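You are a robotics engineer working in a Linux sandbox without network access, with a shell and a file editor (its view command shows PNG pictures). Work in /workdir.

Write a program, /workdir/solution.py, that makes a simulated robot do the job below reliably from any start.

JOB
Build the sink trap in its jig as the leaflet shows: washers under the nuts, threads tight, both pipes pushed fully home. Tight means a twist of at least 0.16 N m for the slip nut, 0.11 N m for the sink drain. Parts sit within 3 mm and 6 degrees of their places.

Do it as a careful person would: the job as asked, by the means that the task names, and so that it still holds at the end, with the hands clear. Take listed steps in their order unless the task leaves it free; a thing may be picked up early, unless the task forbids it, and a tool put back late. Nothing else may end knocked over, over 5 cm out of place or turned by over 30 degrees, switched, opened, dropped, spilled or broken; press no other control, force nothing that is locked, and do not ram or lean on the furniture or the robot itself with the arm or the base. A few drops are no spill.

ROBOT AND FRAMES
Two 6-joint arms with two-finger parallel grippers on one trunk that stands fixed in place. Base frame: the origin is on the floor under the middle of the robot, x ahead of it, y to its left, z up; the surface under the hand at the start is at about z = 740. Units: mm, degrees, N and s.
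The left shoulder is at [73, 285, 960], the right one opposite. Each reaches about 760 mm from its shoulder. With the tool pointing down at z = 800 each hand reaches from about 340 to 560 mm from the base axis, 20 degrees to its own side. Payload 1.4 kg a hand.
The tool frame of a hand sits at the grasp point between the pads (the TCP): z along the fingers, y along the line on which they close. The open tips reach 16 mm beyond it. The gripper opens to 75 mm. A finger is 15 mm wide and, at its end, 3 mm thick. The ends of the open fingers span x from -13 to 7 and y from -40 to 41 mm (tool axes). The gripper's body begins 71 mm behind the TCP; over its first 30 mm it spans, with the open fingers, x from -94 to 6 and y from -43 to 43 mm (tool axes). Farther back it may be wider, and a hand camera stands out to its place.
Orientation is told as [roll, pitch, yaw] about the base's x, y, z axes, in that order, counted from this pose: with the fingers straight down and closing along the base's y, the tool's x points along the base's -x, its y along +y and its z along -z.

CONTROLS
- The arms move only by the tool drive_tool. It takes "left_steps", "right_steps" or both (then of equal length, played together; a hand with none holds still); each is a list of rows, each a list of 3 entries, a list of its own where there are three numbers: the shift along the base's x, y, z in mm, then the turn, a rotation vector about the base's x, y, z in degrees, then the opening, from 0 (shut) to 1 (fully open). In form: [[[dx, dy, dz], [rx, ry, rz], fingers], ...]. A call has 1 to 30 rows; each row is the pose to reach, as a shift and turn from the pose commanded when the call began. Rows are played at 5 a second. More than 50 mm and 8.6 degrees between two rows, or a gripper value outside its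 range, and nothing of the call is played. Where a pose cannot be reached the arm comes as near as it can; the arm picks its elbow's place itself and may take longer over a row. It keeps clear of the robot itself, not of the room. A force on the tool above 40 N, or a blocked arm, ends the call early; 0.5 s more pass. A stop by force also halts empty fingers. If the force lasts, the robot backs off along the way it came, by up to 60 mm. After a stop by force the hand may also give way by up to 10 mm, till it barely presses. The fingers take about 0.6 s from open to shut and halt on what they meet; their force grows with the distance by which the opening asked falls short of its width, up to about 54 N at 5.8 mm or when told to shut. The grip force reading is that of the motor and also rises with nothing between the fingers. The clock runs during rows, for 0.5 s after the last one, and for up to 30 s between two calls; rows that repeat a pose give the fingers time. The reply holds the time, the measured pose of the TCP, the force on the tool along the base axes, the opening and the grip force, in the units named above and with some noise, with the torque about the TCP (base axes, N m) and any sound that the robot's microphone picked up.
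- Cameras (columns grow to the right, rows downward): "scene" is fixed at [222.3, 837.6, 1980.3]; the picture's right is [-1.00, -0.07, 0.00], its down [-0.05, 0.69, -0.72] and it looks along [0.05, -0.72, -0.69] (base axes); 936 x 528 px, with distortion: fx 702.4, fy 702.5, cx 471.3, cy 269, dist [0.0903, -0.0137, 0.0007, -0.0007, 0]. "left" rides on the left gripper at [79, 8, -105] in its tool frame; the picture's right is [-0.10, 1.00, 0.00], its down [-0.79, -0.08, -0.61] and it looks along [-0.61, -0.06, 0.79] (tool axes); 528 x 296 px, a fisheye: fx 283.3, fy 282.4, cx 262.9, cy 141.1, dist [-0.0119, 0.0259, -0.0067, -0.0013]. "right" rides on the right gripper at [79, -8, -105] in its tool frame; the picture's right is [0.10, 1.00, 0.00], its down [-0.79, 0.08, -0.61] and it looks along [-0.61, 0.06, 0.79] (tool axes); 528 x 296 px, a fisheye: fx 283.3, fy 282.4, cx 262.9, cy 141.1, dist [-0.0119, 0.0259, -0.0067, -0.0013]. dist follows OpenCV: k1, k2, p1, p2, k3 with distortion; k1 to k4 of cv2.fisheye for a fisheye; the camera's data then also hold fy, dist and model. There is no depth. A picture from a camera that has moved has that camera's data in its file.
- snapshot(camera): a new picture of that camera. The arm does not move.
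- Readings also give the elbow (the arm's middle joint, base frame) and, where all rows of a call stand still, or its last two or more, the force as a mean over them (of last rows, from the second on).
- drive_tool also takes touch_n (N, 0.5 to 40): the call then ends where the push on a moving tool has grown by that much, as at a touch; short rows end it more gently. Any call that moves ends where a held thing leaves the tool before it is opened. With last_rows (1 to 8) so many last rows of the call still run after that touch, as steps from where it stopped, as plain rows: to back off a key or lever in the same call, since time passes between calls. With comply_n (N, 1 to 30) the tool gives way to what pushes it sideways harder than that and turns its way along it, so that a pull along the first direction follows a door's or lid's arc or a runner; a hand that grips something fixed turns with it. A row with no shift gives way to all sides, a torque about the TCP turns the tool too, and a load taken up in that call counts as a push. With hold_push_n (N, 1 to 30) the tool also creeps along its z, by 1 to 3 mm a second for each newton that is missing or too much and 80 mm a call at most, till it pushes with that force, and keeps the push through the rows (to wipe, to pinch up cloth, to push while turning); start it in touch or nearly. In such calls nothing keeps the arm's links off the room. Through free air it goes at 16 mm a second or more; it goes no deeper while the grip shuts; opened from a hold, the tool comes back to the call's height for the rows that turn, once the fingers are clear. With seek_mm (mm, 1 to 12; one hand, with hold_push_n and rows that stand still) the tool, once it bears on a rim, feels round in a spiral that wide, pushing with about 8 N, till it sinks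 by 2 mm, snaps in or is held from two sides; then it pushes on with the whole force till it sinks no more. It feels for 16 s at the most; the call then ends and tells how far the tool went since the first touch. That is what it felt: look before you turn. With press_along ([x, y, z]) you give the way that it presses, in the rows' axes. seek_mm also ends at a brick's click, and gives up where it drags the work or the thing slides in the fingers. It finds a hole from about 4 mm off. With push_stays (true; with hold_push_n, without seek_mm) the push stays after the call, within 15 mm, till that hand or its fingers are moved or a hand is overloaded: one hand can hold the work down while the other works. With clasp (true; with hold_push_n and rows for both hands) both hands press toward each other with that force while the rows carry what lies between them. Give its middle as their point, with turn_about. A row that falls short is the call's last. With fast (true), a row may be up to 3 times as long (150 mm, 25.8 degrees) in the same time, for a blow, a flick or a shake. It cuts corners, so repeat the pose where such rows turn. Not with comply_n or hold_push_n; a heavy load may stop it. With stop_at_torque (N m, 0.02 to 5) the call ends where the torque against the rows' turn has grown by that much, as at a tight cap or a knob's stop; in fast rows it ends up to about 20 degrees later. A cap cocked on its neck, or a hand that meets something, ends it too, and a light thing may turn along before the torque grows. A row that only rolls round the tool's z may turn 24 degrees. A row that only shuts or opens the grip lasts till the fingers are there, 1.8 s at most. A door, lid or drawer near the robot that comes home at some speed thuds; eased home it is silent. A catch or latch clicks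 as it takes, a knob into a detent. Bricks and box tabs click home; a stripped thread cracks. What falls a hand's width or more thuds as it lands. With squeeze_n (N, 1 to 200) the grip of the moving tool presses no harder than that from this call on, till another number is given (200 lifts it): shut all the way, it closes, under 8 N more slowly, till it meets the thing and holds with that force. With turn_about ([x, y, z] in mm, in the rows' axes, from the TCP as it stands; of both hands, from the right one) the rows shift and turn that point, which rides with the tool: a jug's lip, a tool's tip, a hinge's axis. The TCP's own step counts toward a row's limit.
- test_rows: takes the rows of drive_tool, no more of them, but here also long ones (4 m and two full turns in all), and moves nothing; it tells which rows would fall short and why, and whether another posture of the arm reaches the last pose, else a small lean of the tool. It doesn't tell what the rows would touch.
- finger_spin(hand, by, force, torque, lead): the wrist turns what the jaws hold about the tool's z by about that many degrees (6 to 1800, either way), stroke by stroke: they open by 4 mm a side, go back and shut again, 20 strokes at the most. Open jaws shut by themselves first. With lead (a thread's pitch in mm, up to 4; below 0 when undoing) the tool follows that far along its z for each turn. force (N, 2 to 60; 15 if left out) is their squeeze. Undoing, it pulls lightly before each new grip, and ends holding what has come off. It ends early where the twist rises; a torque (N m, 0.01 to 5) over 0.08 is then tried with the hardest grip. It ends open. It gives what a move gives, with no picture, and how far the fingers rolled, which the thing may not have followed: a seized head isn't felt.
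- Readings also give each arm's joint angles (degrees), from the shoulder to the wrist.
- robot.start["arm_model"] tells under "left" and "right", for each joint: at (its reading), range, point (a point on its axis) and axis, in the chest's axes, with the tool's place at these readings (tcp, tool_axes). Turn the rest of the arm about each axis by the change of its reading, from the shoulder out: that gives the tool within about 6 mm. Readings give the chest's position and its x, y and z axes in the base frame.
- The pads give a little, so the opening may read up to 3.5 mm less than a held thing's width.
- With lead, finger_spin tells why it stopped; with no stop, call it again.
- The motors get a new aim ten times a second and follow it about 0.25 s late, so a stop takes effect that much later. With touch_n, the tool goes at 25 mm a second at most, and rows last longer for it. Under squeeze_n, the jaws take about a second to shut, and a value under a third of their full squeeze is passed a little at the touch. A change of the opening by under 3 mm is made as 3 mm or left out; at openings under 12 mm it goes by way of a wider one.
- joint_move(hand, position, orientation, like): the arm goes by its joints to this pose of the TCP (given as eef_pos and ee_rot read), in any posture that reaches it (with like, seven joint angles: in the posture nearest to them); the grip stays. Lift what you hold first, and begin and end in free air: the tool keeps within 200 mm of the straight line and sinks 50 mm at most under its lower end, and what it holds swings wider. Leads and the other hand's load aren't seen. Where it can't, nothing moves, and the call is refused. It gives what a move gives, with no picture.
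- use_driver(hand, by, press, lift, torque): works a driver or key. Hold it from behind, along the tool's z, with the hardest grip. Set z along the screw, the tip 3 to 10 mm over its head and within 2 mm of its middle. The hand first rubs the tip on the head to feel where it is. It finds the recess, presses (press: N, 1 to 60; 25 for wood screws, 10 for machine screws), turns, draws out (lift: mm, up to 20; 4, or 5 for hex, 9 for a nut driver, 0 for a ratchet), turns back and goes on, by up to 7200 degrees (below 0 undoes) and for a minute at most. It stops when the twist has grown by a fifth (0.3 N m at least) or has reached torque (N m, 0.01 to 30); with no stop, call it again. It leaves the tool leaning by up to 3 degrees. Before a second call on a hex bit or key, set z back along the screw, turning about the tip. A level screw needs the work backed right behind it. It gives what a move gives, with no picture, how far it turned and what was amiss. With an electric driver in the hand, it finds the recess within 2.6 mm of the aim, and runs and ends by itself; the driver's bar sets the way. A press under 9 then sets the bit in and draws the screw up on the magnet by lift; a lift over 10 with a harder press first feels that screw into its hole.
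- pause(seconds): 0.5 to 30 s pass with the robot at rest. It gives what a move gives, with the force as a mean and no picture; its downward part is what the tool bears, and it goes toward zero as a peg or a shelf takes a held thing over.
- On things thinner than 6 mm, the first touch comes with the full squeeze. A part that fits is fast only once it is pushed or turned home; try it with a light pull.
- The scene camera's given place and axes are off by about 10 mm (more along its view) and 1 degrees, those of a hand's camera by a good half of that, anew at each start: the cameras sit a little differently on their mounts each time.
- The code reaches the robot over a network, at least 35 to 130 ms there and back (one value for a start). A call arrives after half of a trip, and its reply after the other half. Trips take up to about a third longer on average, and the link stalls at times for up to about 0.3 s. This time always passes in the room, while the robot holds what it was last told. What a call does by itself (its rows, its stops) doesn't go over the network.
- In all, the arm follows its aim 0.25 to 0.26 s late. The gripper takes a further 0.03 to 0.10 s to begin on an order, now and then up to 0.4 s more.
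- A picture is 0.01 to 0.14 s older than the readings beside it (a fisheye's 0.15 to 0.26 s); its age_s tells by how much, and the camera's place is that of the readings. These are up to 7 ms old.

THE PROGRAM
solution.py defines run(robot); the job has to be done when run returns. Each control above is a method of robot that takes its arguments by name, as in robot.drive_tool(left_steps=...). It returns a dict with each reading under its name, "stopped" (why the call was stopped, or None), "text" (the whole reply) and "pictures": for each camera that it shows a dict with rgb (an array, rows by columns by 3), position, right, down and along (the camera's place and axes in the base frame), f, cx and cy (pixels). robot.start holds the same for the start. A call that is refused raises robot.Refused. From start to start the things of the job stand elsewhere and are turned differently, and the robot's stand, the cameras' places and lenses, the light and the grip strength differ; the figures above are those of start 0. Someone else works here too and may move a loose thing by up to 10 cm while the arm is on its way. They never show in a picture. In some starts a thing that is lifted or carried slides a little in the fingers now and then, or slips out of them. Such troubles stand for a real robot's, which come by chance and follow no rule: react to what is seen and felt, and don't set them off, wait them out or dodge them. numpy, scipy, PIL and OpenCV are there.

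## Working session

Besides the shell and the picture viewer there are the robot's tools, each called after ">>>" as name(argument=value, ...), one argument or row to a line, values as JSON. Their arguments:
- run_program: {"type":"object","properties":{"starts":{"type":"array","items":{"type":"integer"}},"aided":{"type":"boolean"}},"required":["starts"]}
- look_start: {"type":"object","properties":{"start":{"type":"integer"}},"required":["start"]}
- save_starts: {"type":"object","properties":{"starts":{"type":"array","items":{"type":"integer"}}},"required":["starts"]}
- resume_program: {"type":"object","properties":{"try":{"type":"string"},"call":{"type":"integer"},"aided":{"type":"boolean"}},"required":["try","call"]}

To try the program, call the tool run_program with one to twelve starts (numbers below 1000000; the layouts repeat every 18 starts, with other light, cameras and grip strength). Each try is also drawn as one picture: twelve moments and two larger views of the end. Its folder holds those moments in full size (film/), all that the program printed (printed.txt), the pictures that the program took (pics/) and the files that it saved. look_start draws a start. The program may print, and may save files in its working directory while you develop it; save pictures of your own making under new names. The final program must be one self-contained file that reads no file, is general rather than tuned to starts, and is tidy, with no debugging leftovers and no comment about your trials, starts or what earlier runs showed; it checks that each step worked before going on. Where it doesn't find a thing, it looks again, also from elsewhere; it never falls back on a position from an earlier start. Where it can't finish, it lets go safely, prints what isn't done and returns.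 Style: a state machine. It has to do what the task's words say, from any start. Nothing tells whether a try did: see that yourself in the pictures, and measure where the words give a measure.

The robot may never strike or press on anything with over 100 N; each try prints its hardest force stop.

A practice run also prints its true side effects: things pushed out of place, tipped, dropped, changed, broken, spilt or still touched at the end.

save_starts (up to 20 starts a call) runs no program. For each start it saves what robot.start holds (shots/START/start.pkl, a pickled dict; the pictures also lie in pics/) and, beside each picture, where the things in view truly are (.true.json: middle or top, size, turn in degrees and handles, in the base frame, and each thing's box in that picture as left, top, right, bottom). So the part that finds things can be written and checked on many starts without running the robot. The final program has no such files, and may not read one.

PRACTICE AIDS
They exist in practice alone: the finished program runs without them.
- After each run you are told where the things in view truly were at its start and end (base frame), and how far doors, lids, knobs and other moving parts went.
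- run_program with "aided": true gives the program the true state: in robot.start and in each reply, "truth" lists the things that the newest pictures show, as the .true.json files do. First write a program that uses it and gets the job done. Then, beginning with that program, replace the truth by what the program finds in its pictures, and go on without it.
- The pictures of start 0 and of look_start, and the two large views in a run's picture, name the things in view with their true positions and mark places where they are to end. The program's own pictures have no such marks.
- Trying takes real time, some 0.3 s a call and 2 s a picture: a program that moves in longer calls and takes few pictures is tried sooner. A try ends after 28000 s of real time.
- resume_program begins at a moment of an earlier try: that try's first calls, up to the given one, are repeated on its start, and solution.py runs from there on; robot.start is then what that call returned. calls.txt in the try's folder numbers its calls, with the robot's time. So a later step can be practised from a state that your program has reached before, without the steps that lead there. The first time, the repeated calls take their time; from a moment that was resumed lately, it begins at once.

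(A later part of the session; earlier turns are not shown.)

>>> run_program(
  starts=[37,38,39,40,42,44,28,29,30,31,35,36],
  aided=true,
)

```text
start 37: the program ran to its end; ended at 2252 s after 1281 calls; force stops 0; side effects: none; picture: runs/065_start37/film.png
truly, at the start (base frame, mm): trap bend middle [517.0, 174.0, 760.0], turned -90.0 degrees; slip washer middle [471.0, -193.0, 767.0], turned -85.0 degrees; slip washer middle [476.0, -263.0, 767.0], turned -85.0 degrees; wall flange middle [489.0, 330.0, 748.0], turned -113.0 degrees; tailpiece gasket middle [482.0, -333.0, 767.0], turned -85.0 degrees; drain strainer middle [394.0, -252.0, 757.0], turned 10.0 degrees; slip nut middle [295.0, 123.0, 750.0], turned -59.0 degrees; slip nut middle [644.0, 113.0, 750.0], turned 88.0 degrees; chrome tailpiece middle [661.0, -154.0, 756.0], turned -165.0 degrees; wall arm middle [592.0, -501.0, 756.0], turned -23.0 degrees; sink drain middle [331.0, 347.0, 759.0], turned -101.0 degrees; peg board middle [512.0, -265.0, 757.0], turned -85.0 degrees
truly, at the end (base frame, mm): trap bend middle [510.0, -25.0, 817.0], turned -90.0 degrees; wall flange middle [507.0, -185.0, 910.0], turned 179.0 degrees; drain strainer middle [506.0, 15.0, 970.0], turned 40.0 degrees; slip nut middle [509.0, -65.0, 861.0], turned 91.0 degrees; slip nut middle [508.0, 15.0, 881.0], turned -95.0 degrees; chrome tailpiece middle [508.0, 15.0, 896.0], turned 144.0 degrees; wall arm middle [508.0, -135.0, 881.0], turned -90.0 degrees; sink drain middle [507.0, 15.0, 947.0], turned 166.0 degrees; peg board middle [512.0, -265.0, 757.0], turned -86.0 degrees
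The trap is built.

start 38: the program ran to its end; ended at 2213 s after 1305 calls; force stops 0; side effects: none; picture: runs/065_start38/film.png
truly, at the start (base frame, mm): trap bend middle [585.0, 273.0, 760.0], turned -93.0 degrees; slip washer middle [383.0, -86.0, 767.0], turned -103.0 degrees; slip washer middle [367.0, -154.0, 767.0], turned -103.0 degrees; wall flange middle [596.0, 476.0, 748.0], turned -172.0 degrees; tailpiece gasket middle [351.0, -222.0, 767.0], turned -103.0 degrees; drain strainer middle [622.0, 54.0, 757.0], turned 138.0 degrees; slip nut middle [485.0, 388.0, 750.0], turned -85.0 degrees; slip nut middle [417.0, 575.0, 750.0], turned -92.0 degrees; chrome tailpiece middle [421.0, -256.0, 770.0], turned 168.0 degrees; wall arm middle [493.0, -395.0, 756.0], turned -5.0 degrees; sink drain middle [724.0, 393.0, 759.0], turned 127.0 degrees; peg board middle [400.0, -167.0, 757.0], turned -103.0 degrees
truly, at the end (base frame, mm): trap bend middle [510.0, 75.0, 817.0], turned -90.0 degrees; wall flange middle [508.0, -87.0, 903.0], turned 179.0 degrees; drain strainer middle [508.0, 110.0, 972.0], turned -168.0 degrees; slip nut middle [510.0, 34.0, 860.0], turned 82.0 degrees; slip nut middle [509.0, 113.0, 882.0], turned 47.0 degrees; chrome tailpiece middle [509.0, 113.0, 898.0], turned -128.0 degrees; wall arm middle [509.0, -36.0, 876.0], turned -91.0 degrees; sink drain middle [508.0, 111.0, 948.0], turned 79.0 degrees; peg board middle [400.0, -167.0, 757.0], turned -103.0 degrees
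The trap is built.

start 39: the program ran to its end; ended at 2636 s after 1455 calls; force stops 0; side effects: none; picture: runs/065_start39/film.png
truly, at the start (base frame, mm): trap bend middle [462.0, 213.0, 760.0], turned -86.0 degrees; slip washer middle [400.0, -109.0, 767.0], turned -110.0 degrees; slip washer middle [375.0, -175.0, 767.0], turned -110.0 degrees; wall flange middle [515.0, 473.0, 748.0], turned 51.0 degrees; tailpiece gasket middle [351.0, -241.0, 767.0], turned -110.0 degrees; drain strainer middle [650.0, -163.0, 757.0], turned -48.0 degrees; slip nut middle [326.0, 272.0, 750.0], turned 149.0 degrees; slip nut middle [370.0, 443.0, 750.0], turned 153.0 degrees; chrome tailpiece middle [613.0, -283.0, 756.0], turned 68.0 degrees; wall arm middle [466.0, -449.0, 756.0], turned -23.0 degrees; sink drain middle [591.0, 356.0, 759.0], turned -114.0 degrees; peg board middle [406.0, -192.0, 757.0], turned -110.0 degrees
truly, at the end (base frame, mm): trap bend middle [510.0, 25.0, 817.0], turned -90.0 degrees; wall flange middle [506.0, -137.0, 906.0], turned -179.0 degrees; drain strainer middle [506.0, 63.0, 971.0], turned -34.0 degrees; slip nut middle [508.0, 64.0, 881.0], turned -6.0 degrees; slip nut middle [508.0, -16.0, 861.0], turned -46.0 degrees; chrome tailpiece middle [508.0, 64.0, 897.0], turned -128.0 degrees; wall arm middle [507.0, -85.0, 879.0], turned -91.0 degrees; sink drain middle [506.0, 63.0, 947.0], turned -162.0 degrees; peg board middle [406.0, -192.0, 757.0], turned -111.0 degrees
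The trap is built.

start 40: the program ran to its end; ended at 2830 s after 1577 calls; force stops 0; side effects: none; picture: runs/065_start40/film.png
truly, at the start (base frame, mm): trap bend middle [439.0, 243.0, 760.0], turned -82.0 degrees; slip washer middle [448.0, -98.0, 767.0], turned -98.0 degrees; slip washer middle [438.0, -167.0, 767.0], turned -98.0 degrees; wall flange middle [410.0, 603.0, 748.0], turned 153.0 degrees; tailpiece gasket middle [428.0, -236.0, 767.0], turned -98.0 degrees; drain strainer middle [606.0, -209.0, 757.0], turned 178.0 degrees; slip nut middle [515.0, 454.0, 750.0], turned -87.0 degrees; slip nut middle [533.0, 554.0, 750.0], turned 168.0 degrees; chrome tailpiece middle [640.0, 131.0, 756.0], turned 165.0 degrees; wall arm middle [462.0, -400.0, 756.0], turned 20.0 degrees; sink drain middle [606.0, 433.0, 759.0], turned -42.0 degrees; peg board middle [472.0, -177.0, 757.0], turned -98.0 degrees
truly, at the end (base frame, mm): trap bend middle [510.0, 75.0, 817.0], turned -90.0 degrees; wall flange middle [508.0, -91.0, 897.0], turned -175.0 degrees; tailpiece gasket middle [541.0, -53.0, 745.0], turned -114.0 degrees; drain strainer middle [606.0, -209.0, 757.0], turned 178.0 degrees; slip nut middle [510.0, 32.0, 858.0], turned 77.0 degrees; slip nut middle [511.0, 111.0, 884.0], turned -61.0 degrees; chrome tailpiece middle [511.0, 109.0, 899.0], turned -137.0 degrees; wall arm middle [509.0, -39.0, 872.0], turned -92.0 degrees; sink drain middle [606.0, 433.0, 759.0], turned -42.0 degrees; peg board middle [472.0, -177.0, 757.0], turned -98.0 degrees

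start 42: the program ran to its end; ended at 1957 s after 1134 calls; force stops 0; side effects: tr flange is still touched; picture: runs/065_start42/film.png
truly, at the start (base frame, mm): trap bend middle [535.0, 215.0, 760.0], turned -101.0 degrees; slip washer middle [456.0, -204.0, 767.0], turned -84.0 degrees; slip washer middle [463.0, -273.0, 767.0], turned -84.0 degrees; wall flange middle [687.0, 375.0, 748.0], turned 91.0 degrees; tailpiece gasket middle [470.0, -343.0, 767.0], turned -84.0 degrees; drain strainer middle [428.0, -112.0, 757.0], turned -35.0 degrees; slip nut middle [403.0, 147.0, 750.0], turned 138.0 degrees; slip nut middle [692.0, 245.0, 750.0], turned -176.0 degrees; chrome tailpiece middle [647.0, -283.0, 756.0], turned 30.0 degrees; wall arm middle [608.0, -491.0, 756.0], turned -21.0 degrees; sink drain middle [536.0, 346.0, 759.0], turned -26.0 degrees; peg board middle [498.0, -275.0, 757.0], turned -84.0 degrees
truly, at the end (base frame, mm): trap bend middle [510.0, -25.0, 817.0], turned -90.0 degrees; wall flange middle [509.0, -220.0, 921.0], turned 168.0 degrees; tailpiece gasket middle [470.0, -343.0, 767.0], turned -84.0 degrees; drain strainer middle [428.0, -112.0, 757.0], turned -35.0 degrees; slip nut middle [508.0, -61.0, 865.0], turned -62.0 degrees; slip nut middle [508.0, 20.0, 878.0], turned -24.0 degrees; chrome tailpiece middle [508.0, 22.0, 893.0], turned 138.0 degrees; wall arm middle [507.0, -129.0, 890.0], turned -91.0 degrees; sink drain middle [536.0, 346.0, 759.0], turned -26.0 degrees; peg board middle [498.0, -275.0, 757.0], turned -84.0 degrees; trap leaflet middle [836.0, -33.0, 873.0], turned -81.0 degrees

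start 44: the program ran to its end; ended at 2166 s after 1190 calls; force stops 0; side effects: none; picture: runs/065_start44/film.png
truly, at the start (base frame, mm): trap bend middle [551.0, 113.0, 760.0], turned -89.0 degrees; slip washer middle [383.0, -226.0, 767.0], turned -62.0 degrees; slip washer middle [416.0, -287.0, 767.0], turned -62.0 degrees; wall flange middle [676.0, 403.0, 748.0], turned 130.0 degrees; tailpiece gasket middle [449.0, -349.0, 767.0], turned -62.0 degrees; drain strainer middle [490.0, -220.0, 771.0], turned 7.0 degrees; slip nut middle [307.0, 158.0, 750.0], turned 122.0 degrees; slip nut middle [519.0, 295.0, 750.0], turned -47.0 degrees; chrome tailpiece middle [394.0, -447.0, 756.0], turned 101.0 degrees; wall arm middle [724.0, -448.0, 756.0], turned -30.0 degrees; sink drain middle [706.0, 239.0, 759.0], turned -55.0 degrees; peg board middle [449.0, -275.0, 757.0], turned -62.0 degrees
truly, at the end (base frame, mm): trap bend middle [560.0, -75.0, 817.0], turned -90.0 degrees; wall flange middle [662.0, -227.0, 769.0], turned -171.0 degrees; tailpiece gasket middle [449.0, -349.0, 767.0], turned -62.0 degrees; drain strainer middle [490.0, -220.0, 771.0], turned 7.0 degrees; slip nut middle [559.0, -118.0, 858.0], turned -87.0 degrees; slip nut middle [559.0, -40.0, 884.0], turned 111.0 degrees; chrome tailpiece middle [559.0, -42.0, 899.0], turned 147.0 degrees; wall arm middle [584.0, -185.0, 872.0], turned -70.0 degrees; sink drain middle [706.0, 239.0, 759.0], turned -55.0 degrees; peg board middle [449.0, -275.0, 757.0], turned -62.0 degrees; trap leaflet middle [829.0, -79.0, 873.0], turned -89.0 degrees

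start 28: the program ran to its end; ended at 2253 s after 1107 calls; force stops 0; side effects: none; picture: runs/065_start28/film.png
truly, at the start (base frame, mm): trap bend middle [386.0, -90.0, 760.0], turned -87.0 degrees; slip washer middle [482.0, -412.0, 767.0], turned -88.0 degrees; slip washer middle [485.0, -482.0, 767.0], turned -88.0 degrees; wall flange middle [413.0, 211.0, 748.0], turned -86.0 degrees; tailpiece gasket middle [489.0, -552.0, 767.0], turned -88.0 degrees; drain strainer middle [396.0, -471.0, 757.0], turned 126.0 degrees; slip nut middle [513.0, 128.0, 750.0], turned -29.0 degrees; slip nut middle [588.0, 303.0, 750.0], turned 65.0 degrees; chrome tailpiece middle [655.0, -520.0, 756.0], turned 147.0 degrees; wall arm middle [464.0, -682.0, 756.0], turned -17.0 degrees; sink drain middle [673.0, -35.0, 759.0], turned -33.0 degrees; peg board middle [521.0, -485.0, 757.0], turned -88.0 degrees
truly, at the end (base frame, mm): trap bend middle [509.0, -225.0, 817.0], turned -90.0 degrees; slip washer middle [507.0, -191.0, 886.0], turned -64.0 degrees; slip washer middle [508.0, -269.0, 860.0], turned -55.0 degrees; wall flange middle [413.0, 211.0, 748.0], turned -86.0 degrees; tailpiece gasket middle [489.0, -552.0, 767.0], turned -88.0 degrees; drain strainer middle [396.0, -471.0, 757.0], turned 126.0 degrees; slip nut middle [508.0, -268.0, 858.0], turned 90.0 degrees; slip nut middle [508.0, -190.0, 884.0], turned -178.0 degrees; chrome tailpiece middle [655.0, -520.0, 756.0], turned 147.0 degrees; wall arm middle [464.0, -682.0, 756.0], turned -17.0 degrees; sink drain middle [673.0, -35.0, 759.0], turned -33.0 degrees; trap leaflet middle [801.0, -318.0, 873.0], turned -95.0 degrees; peg board middle [521.0, -485.0,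 757.0], turned -88.0 degrees

start 29: the program ran to its end; ended at 1125 s after 572 calls; force stops 0; side effects: none; picture: runs/065_start29/film.png
truly, at the start (base frame, mm): trap bend middle [531.0, 85.0, 760.0], turned -101.0 degrees; slip washer middle [371.0, -303.0, 767.0], turned -91.0 degrees; slip washer middle [369.0, -373.0, 767.0], turned -91.0 degrees; wall flange middle [409.0, 251.0, 748.0], turned -153.0 degrees; tailpiece gasket middle [368.0, -443.0, 767.0], turned -91.0 degrees; drain strainer middle [448.0, -424.0, 771.0], turned -55.0 degrees; slip nut middle [347.0, 16.0, 750.0], turned -165.0 degrees; slip nut middle [710.0, 82.0, 750.0], turned 173.0 degrees; chrome tailpiece middle [482.0, -127.0, 768.0], turned -39.0 degrees; wall arm middle [504.0, -594.0, 756.0], turned 13.0 degrees; sink drain middle [541.0, 382.0, 759.0], turned 150.0 degrees; peg board middle [404.0, -379.0, 757.0], turned -91.0 degrees
truly, at the end (base frame, mm): trap bend middle [510.0, -125.0, 817.0], turned -90.0 degrees; slip washer middle [509.0, -164.0, 863.0], turned -70.0 degrees; slip washer middle [509.0, -85.0, 883.0], turned -58.0 degrees; wall flange middle [409.0, 251.0, 748.0], turned -153.0 degrees; tailpiece gasket middle [368.0, -443.0, 767.0], turned -91.0 degrees; drain strainer middle [448.0, -424.0, 771.0], turned -55.0 degrees; slip nut middle [347.0, 16.0, 750.0], turned -165.0 degrees; slip nut middle [743.0, 70.0, 750.0], turned 95.0 degrees; chrome tailpiece middle [251.0, -140.0, 756.0], turned -43.0 degrees; wall arm middle [504.0, -594.0, 756.0], turned 13.0 degrees; sink drain middle [541.0, 382.0, 759.0], turned 150.0 degrees; peg board middle [404.0, -379.0, 757.0], turned -91.0 degrees; trap leaflet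 middle [835.0, -190.0, 873.0], turned -76.0 degrees

start 30: the program ran to its end; ended at 2465 s after 1457 calls; force stops 0; side effects: none; picture: runs/065_start30/film.png
truly, at the start (base frame, mm): trap bend middle [533.0, 163.0, 760.0], turned -89.0 degrees; slip washer middle [523.0, -192.0, 767.0], turned -88.0 degrees; slip washer middle [525.0, -262.0, 767.0], turned -88.0 degrees; wall flange middle [265.0, 220.0, 748.0], turned 40.0 degrees; tailpiece gasket middle [527.0, -332.0, 767.0], turned -88.0 degrees; drain strainer middle [630.0, -85.0, 757.0], turned 71.0 degrees; slip nut middle [326.0, -27.0, 750.0], turned -128.0 degrees; slip nut middle [654.0, 60.0, 750.0], turned -70.0 degrees; chrome tailpiece middle [395.0, -293.0, 756.0], turned 111.0 degrees; wall arm middle [460.0, -487.0, 756.0], turned -32.0 degrees; sink drain middle [507.0, 378.0, 759.0], turned -81.0 degrees
truly, at the end (base frame, mm): trap bend middle [510.0, -25.0, 817.0], turned -90.0 degrees; wall flange middle [510.0, -185.0, 909.0], turned 2.0 degrees; drain strainer middle [506.0, 14.0, 971.0], turned 33.0 degrees; slip nut middle [509.0, -66.0, 861.0], turned 46.0 degrees; slip nut middle [508.0, 14.0, 881.0], turned 96.0 degrees; chrome tailpiece middle [508.0, 14.0, 897.0], turned -149.0 degrees; wall arm middle [510.0, -135.0, 880.0], turned -89.0 degrees; sink drain middle [507.0, 14.0, 947.0], turned -129.0 degrees; peg board middle [560.0, -266.0, 757.0], turned -88.0 degrees; trap leaflet middle [835.0, -62.0, 873.0], turned -97.0 degrees

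start 31: the program ran to its end; ended at 2749 s after 1610 calls; force stops 0; side effects: none; picture: runs/065_start31/film.png
truly, at the start (base frame, mm): trap bend middle [512.0, 82.0, 760.0], turned -93.0 degrees; slip washer middle [454.0, -304.0, 767.0], turned -90.0 degrees; slip washer middle [454.0, -374.0, 767.0], turned -90.0 degrees; wall flange middle [512.0, 356.0, 748.0], turned 155.0 degrees; tailpiece gasket middle [454.0, -444.0, 767.0], turned -90.0 degrees; drain strainer middle [482.0, -647.0, 757.0], turned -77.0 degrees; slip nut middle [268.0, -73.0, 750.0], turned 115.0 degrees; slip nut middle [430.0, 218.0, 750.0], turned 165.0 degrees; chrome tailpiece middle [397.0, -526.0, 756.0], turned -65.0 degrees; wall arm middle [536.0, -561.0, 756.0], turned 0.0 degrees; sink drain middle [640.0, 29.0, 759.0], turned -119.0 degrees; peg board middle [489.0, -379.0, 757.0], turned -90.0 degrees
truly, at the end (base frame, mm): trap bend middle [510.0, -126.0, 817.0], turned -90.0 degrees; wall flange middle [481.0, -283.0, 908.0], turned -13.0 degrees; drain strainer middle [506.0, -85.0, 970.0], turned 19.0 degrees; slip nut middle [508.0, -86.0, 881.0], turned -104.0 degrees; slip nut middle [509.0, -166.0, 861.0], turned -49.0 degrees; chrome tailpiece middle [508.0, -86.0, 897.0], turned 91.0 degrees; wall arm middle [493.0, -234.0, 880.0], turned -103.0 degrees; sink drain middle [507.0, -86.0, 947.0], turned -150.0 degrees; peg board middle [489.0, -379.0, 757.0], turned -90.0 degrees; trap leaflet middle [826.0, -153.0, 873.0], turned -86.0 degrees

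start 35: the program ran to its end; ended at 2244 s after 1282 calls; force stops 1, the hardest at 40 N; side effects: none; picture: runs/065_start35/film.png
truly, at the start (base frame, mm): trap bend middle [573.0, -357.0, 760.0], turned -98.0 degrees; slip washer middle [267.0, -548.0, 767.0], turned -138.0 degrees; slip washer middle [215.0, -594.0, 767.0], turned -138.0 degrees; wall flange middle [677.0, -135.0, 748.0], turned -152.0 degrees; tailpiece gasket middle [163.0, -641.0, 767.0], turned -138.0 degrees; drain strainer middle [98.0, -529.0, 757.0], turned 170.0 degrees; slip nut middle [711.0, -230.0, 750.0], turned 153.0 degrees; slip nut middle [669.0, 9.0, 750.0], turned 152.0 degrees; chrome tailpiece middle [394.0, -599.0, 756.0], turned -37.0 degrees; wall arm middle [165.0, -841.0, 756.0], turned -61.0 degrees; sink drain middle [474.0, -12.0, 759.0], turned -29.0 degrees; peg board middle [235.0, -624.0, 757.0], turned -138.0 degrees
truly, at the end (base frame, mm): trap bend middle [378.0, -414.0, 817.0], turned -135.0 degrees; wall flange middle [266.0, -528.0, 907.0], turned 137.0 degrees; drain strainer middle [406.0, -387.0, 971.0], turned 168.0 degrees; slip nut middle [406.0, -386.0, 882.0], turned -48.0 degrees; slip nut middle [350.0, -443.0, 861.0], turned -34.0 degrees; chrome tailpiece middle [406.0, -386.0, 897.0], turned 128.0 degrees; wall arm middle [301.0, -493.0, 879.0], turned -135.0 degrees; sink drain middle [406.0, -387.0, 947.0], turned -97.0 degrees; peg board middle [235.0, -624.0, 757.0], turned -138.0 degrees; trap leaflet middle [528.0, -711.0, 873.0], turned -139.0 degrees
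The trap is built.

start 36: the program ran to its end; ended at 1898 s after 1084 calls; force stops 0; side effects: none; picture: runs/065_start36/film.png
truly, at the start (base frame, mm): trap bend middle [417.0, -285.0, 760.0], turned -140.0 degrees; slip washer middle [204.0, -555.0, 767.0], turned -137.0 degrees; slip washer middle [153.0, -603.0, 767.0], turned -137.0 degrees; wall flange middle [635.0, -175.0, 748.0], turned -111.0 degrees; tailpiece gasket middle [102.0, -651.0, 767.0], turned -137.0 degrees; drain strainer middle [144.0, -486.0, 757.0], turned 79.0 degrees; slip nut middle [355.0, -113.0, 750.0], turned 49.0 degrees; slip nut middle [630.0, -320.0, 750.0], turned 127.0 degrees; chrome tailpiece middle [344.0, -588.0, 756.0], turned 3.0 degrees; wall arm middle [-11.0, -764.0, 756.0], turned -47.0 degrees; sink drain middle [493.0, -31.0, 759.0], turned 52.0 degrees; peg board middle [174.0, -632.0, 757.0], turned -137.0 degrees
truly, at the end (base frame, mm): trap bend middle [343.0, -449.0, 817.0], turned -135.0 degrees; slip washer middle [314.0, -481.0, 860.0], turned -115.0 degrees; wall flange middle [225.0, -574.0, 895.0], turned -54.0 degrees; tailpiece gasket middle [102.0, -651.0, 767.0], turned -137.0 degrees; drain strainer middle [144.0, -486.0, 757.0], turned 79.0 degrees; slip nut middle [314.0, -480.0, 858.0], turned 154.0 degrees; slip nut middle [369.0, -426.0, 884.0], turned -65.0 degrees; chrome tailpiece middle [369.0, -427.0, 899.0], turned 136.0 degrees; wall arm middle [265.0, -532.0, 871.0], turned -134.0 degrees; sink drain middle [493.0, -31.0, 759.0], turned 52.0 degrees; peg board middle [174.0, -632.0, 757.0], turned -137.0 degrees; trap leaflet middle [584.0, -668.0, 873.0], turned -126.0 degrees
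```

```bash
cd /workdir; wc -l src/*.py; cat dev/brief.sh; ls runs | tail -14
```

```text
   148 src/a_geom.py
   188 src/b_shapes.py
   266 src/c_vision.py
    57 src/d_hand.py
    95 src/e_kin.py
   286 src/f_arm.py
    68 src/g_models.py
   108 src/h_calibrate.py
   224 src/i_find.py
   141 src/j_space.py
   130 src/k_parts.py
   376 src/m_bench.py
   196 src/n_route.py
    97 src/o_gauge.py
   173 src/p_handle.py
   423 src/q_mate.py
   306 src/r_job.py
  3282 total
#!/bin/bash
# usage: brief.sh run start [from-call] [to-call]
grep "TROUBLE\|EXAMINED\|STOPPED\|SOUND\|CRASH\|PLAN.*None\|HALT${X:+\|$X}" /workdir/runs/$1_start$2/log.txt | awk -v a=${3:-0} -v b=${4:-99999} '$1>=a && $1<=b' | sed 's/; the commanded pose.*//; s/drive_tool stopped in //; s/bend \[\([^]]*\)\]//; s/EXAMINED/EX/; s/TROUBLE/!!/; s/slip //g; s/  */ /g' | cut -c1-${W:-110}
063_start41
063_start43
065_start28
065_start29
065_start30
065_start31
065_start35
065_start36
065_start37
065_start38
065_start39
065_start40
065_start42
065_start44
```

```bash
cd /workdir; cat src/r_job.py
```

```text
# ---------------------------------------------------------------- the job, as a state machine

class Job:
    """Each state is a method that returns the next state. Trouble in any of them leads to `recover`."""
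    PATIENCE = 9

    def __init__(self, robot):
        self.bench = Bench(robot)
        self.part = self.mating = self.move = self.trouble = None
        self.aside, self.thread_known, self.inspections = False, False, 0
        self.troubles, self.in_the_way = collections.Counter(), []

    def run(self, state):
        while state:
            note('state', self, state)
            try:
                state = state()
            except Trouble as trouble:
                note('log', 'TROUBLE', trouble)
                self.trouble = trouble
                self.troubles[self.part] += 1
                state = self.recover if self.troubles[self.part] < self.PATIENCE else self.give_up

    # -- finding things

    def survey(self):
        """Find the jig, and by it how the arms and their cameras truly stand."""
        bench = self.bench
        for arm in sorted(bench.arms, key=lambda arm: abs(arm.tool()[1, 3])):
            arm.jump(PARKED)
        bench.pictures += bench.sweep(Arm.look, offset=-7.0 * (self.troubles[None] % 3))
        bench.find_jig()
        for arm in bench.arms:
            bench.study_jig(arm)
        bench.recalibrate()
        for picture in bench.pictures:
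            bench.label(picture)
        return self.take_stock

    def take_stock(self):
        bench = self.bench
        bench.take_stock(bench.calibrated_pictures())
        bench.pictures = []
        if bench.missing():
            bench.take_stock(bench.sweep(bench.look, offset=-10.0))
        note('stock', bench)
        return self.foresee

    def foresee(self):
        """Note the parts that have to be moved aside before the trap is built."""
        bench = self.bench
        self.in_the_way = [part for part in bench.loose_parts()[::-1] if bench.is_on_site(part) or will_be_barred(bench, part)]
        note('log', 'IN THE WAY', [part.name for part in self.in_the_way])
        return self.choose

    def search(self):
        """Look for the part where it was last seen, and all over the table."""
        bench, part = self.bench, self.part
        pictures = [] if part.last_seen is None else bench.look_at(part.last_seen, 3, near=250.0)
        bench.take_stock(pictures + bench.sweep(bench.look, offset=bench.chance.uniform(-15, 5)))
        note('stock', bench)
        self.thread_known &= part.shape is not TAILPIECE
        if part.pose is not None:
            return self.plan
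        if part is bench.due():
            part.mark(True, part.goal())
        raise Trouble('the %s was not found' % part.name)

    def look_for_thread(self):
        find_thread(self.bench, self.part)
        self.thread_known = True
        return self.plan

    # -- getting a part to the trap

    def choose(self):
        """Turn to the next part of the leaflet, or to one that lies in its way."""
        bench = self.bench
        due = bench.due()
        if due is None:
            return self.inspect
        first = [part for part in [arm.held for arm in bench.arms] + self.in_the_way if part not in (None, due) and not part.fitted]
        self.part, self.aside, bench.shunned = (first + [due])[0], bool(first), []
        return self.examine if self.part.fitted else self.plan

    def plan(self):
        bench, part = self.bench, self.part
        if part.pose is None:
            return self.search
        if part.shape is TAILPIECE and not (self.thread_known or self.aside or bench.holder(part)):
            return self.look_for_thread
        moves = find_route(bench, part, self.aside)
        note('plan', part, moves)
        if not moves:
            return self.make_room
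        self.move = moves[0]
        return self.bring if self.move.kind == 'place' else self.handle

    def make_room(self):
        """There is no way to handle the part. See whether there would be with a neighbour out of the way."""
        bench, part = self.bench, self.part
        if bench.holder(part):
            set_down(bench, bench.holder(part))
            raise Trouble('the %s was held awkwardly' % part.name)
        for other in bench.neighbours(part):
            if self.troubles[other] < 3 and find_route(bench, other, True) and find_route(bench, part, self.aside, [other]):
                self.part, self.aside = other, True
                return self.plan
        if self.aside:
            return self.leave_be
        raise Lost(part)

    def leave_be(self):
        self.in_the_way = [part for part in self.in_the_way if part is not self.part]
        return self.choose

    def handle(self):
        {'pick': pick, 'pass': hand_over, 'put': put}[self.move.kind](self.bench, self.part, self.move)
        return self.leave_be if self.aside and self.move.kind == 'put' else self.plan

    def bring(self):
        self.mating = Mating(self.bench, self.part, self.move)
        self.mating.bring()
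        if self.mating.misses_seal():
            self.part.seal.done = False
            raise Trouble('the %s has gone from under the %s' % (self.part.seal.name, self.part.name))
        return {CRADLED: self.cradle, DROPPED_IN: self.drop_in, SCREWED_ON: self.set_on_thread, PUSHED_IN: self.insert,
                SLID_ON: self.slide_on}[self.part.how]

    # -- fitting it

    def cradle(self):
        mating = self.mating
        mating.line_up(1.0)
        for depth in (-30, -5):
            checked(mating.arm.glide(mating.tool_at(depth)), 'lowering the ' + self.part.name)
        for force in (0, 6):
            mating.advance(3, force, across=1.0)
        mating.confirm(-4)
        mating.release()
        return self.examine

    def drop_in(self):
        mating = self.mating
        mating.enter(0.5, min(0.73 * self.part.entry, 5))
        mating.advance(0.5, 0.5)
        mating.release()
        return self.examine

    def set_on_thread(self):
        mating = self.mating
        if self.part.shape is NUT:
            mating.enter(0.5, self.part.entry + NEAR_THREAD - 0.5)
        else:
            mating.hook_on(2.0)
        mating.rock_on(-8.3, 3.0, (5, 7))
        for force in (0, 4):
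            mating.advance(0, force)
        mating.confirm(NEAR_THREAD)
        mating.keep_hold()
        return self.tighten

    def tighten(self):
        bench, part = self.bench, self.part
        grasp = Grasp.best(bench, part, strokes=(30, 50, 70, 90, 120, 150))
        grasp.come()
        if grasp.screw_down():
            part.make_fast()
        grasp.let_go()
        if part.fast:
            return self.examine
        if max(part.twists) < Grasp.FIRM and part.misfit()[0] < -8:
            return self.take_out
        raise Trouble('the %s does not get tight' % part.name)

    def insert(self):
        mating = self.mating
        mating.work_in()
        mating.confirm(-12)
        mating.keep_hold()
        return self.push_home

    def push_home(self):
        grasp = take_grasp(self.bench, self.part, 200.0)
        if not self.part.is_round:
            grasp.align()
        if not grasp.push():
            raise Trouble('the %s does not go home' % self.part.name)
        grasp.straighten()
        grasp.let_go()
        return self.examine

    def slide_on(self):
        mating = self.mating
        mating.hook_on(0.5)
        if not mating.rock_on(4 - self.part.entry, 0.5, (7, 10)):
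            raise Trouble('the %s does not go on' % self.part.name)
        for depth in (-15, -1):
            mating.advance(depth, patience=3)
            mating.look(True)
        mating.confirm(-18)
        mating.release()
        return self.examine

    # -- checking it and setting it right

    def examine(self):
        """Look at the fitted part, and decide what it still needs."""
        part = self.part
        self.mating = None
        if not part.fast and not watch(self.bench, part, DROPPED):
            part.lose(part.middle)
            raise Trouble('the %s is not in the trap' % part.name)
        along, across, angle = part.misfit()
        note('examined', part)
        if part.how == SLID_ON and abs(along) > 1.2:
            return self.shift_flange
        if part.how == SCREWED_ON and not part.fast:
            return self.tighten
        if part.how == PUSHED_IN and not part.fast:
            return self.push_home
        if part.how in (CRADLED, DROPPED_IN) and (abs(along) > 2.7 or across > 2.7 or angle > 5.5 + 1.5 * (part.how == CRADLED)):
            return self.take_out
        part.done = True
        return self.choose

    def shift_flange(self):
        self.troubles[self.part] += 1
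        grasp = take_grasp(self.bench, self.part, 10.0)
        grasp.slide_home()
        grasp.let_go()
        return self.examine if self.troubles[self.part] < self.PATIENCE else self.give_up

    def take_out(self):
        take_grasp(self.bench, self.part, self.part.squeeze).take_out()
        raise Trouble('the %s did not sit right' % self.part.name)

    def inspect(self):
        """Look at the whole trap, which may have come to lean, and at the flange, which may have slid."""
        bend, flange = self.bench.part(BEND), self.bench.part(FLANGE)
        self.inspections += 1
        self.part = bend
        watch(self.bench, bend, bend.play)
        note('examined', bend)
        if abs(bend.deviation()[4]) > 1.3 + 0.1 * self.inspections and self.inspections < 7:
            return self.stand_upright
        self.part = flange
        watch(self.bench, flange, flange.play)
        note('examined', flange)
        return self.shift_flange if abs(flange.misfit()[0]) > 1.3 and self.inspections < 8 else self.finish

    def stand_upright(self):
        bench = self.bench
        grasp = take_grasp(bench, bench.part(DRAIN if self.troubles[self.part] % 2 else WALL_ARM), 20.0)
        grasp.straighten()
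        grasp.let_go()
        return self.inspect

    # -- when things go wrong, and the end

    def recover(self):
        """Get the hands clear and see what they still hold."""
        bench, part = self.bench, self.part
        for arm in bench.arms:
            if travel(arm.joints(), PARKED) > 60:
                bench.shunned.append((arm, arm.joints()))
                arm.relax()
            if arm.held and is_empty(arm):
                arm.held = part.lose(apply(arm.tool(), PAD))
        if self.mating:
            self.mating, mating = None, self.mating
            mating.back_out()
        for arm in sorted(bench.arms, key=lambda arm: arm.held is not None):
            retreat(bench, arm)
        for arm in bench.arms:
            if arm.held and not sees_hold(bench, arm):
                set_down(bench, arm)
        if part is None:
            return self.take_stock if bench.jig.pose is not None else self.survey
        if isinstance(self.trouble, Lost) and part.pose is not None and not bench.holder(part):
            part.lose(part.middle)
        if part is not bench.due() and not self.aside:
            return self.choose
        return self.examine if part.fitted else self.plan

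    def give_up(self):
        for arm in self.bench.arms:
            for step in (arm.relax, lambda: retreat(self.bench, arm), lambda: arm.held and set_down(self.bench, arm)):
                with contextlib.suppress(Trouble):
                    step()
        print('Gave up: %s.' % self.trouble)
        return self.finish

    def finish(self):
        for arm in self.bench.arms:
            with contextlib.suppress(Trouble):
                self.bench.park(arm)
        left = [part.name for part in self.bench.parts if not part.done]
        print('Not done: %s.' % ', '.join(left) if left else 'The trap is built.')


def run(robot):
    job = Job(robot)
    job.run(job.survey)
```

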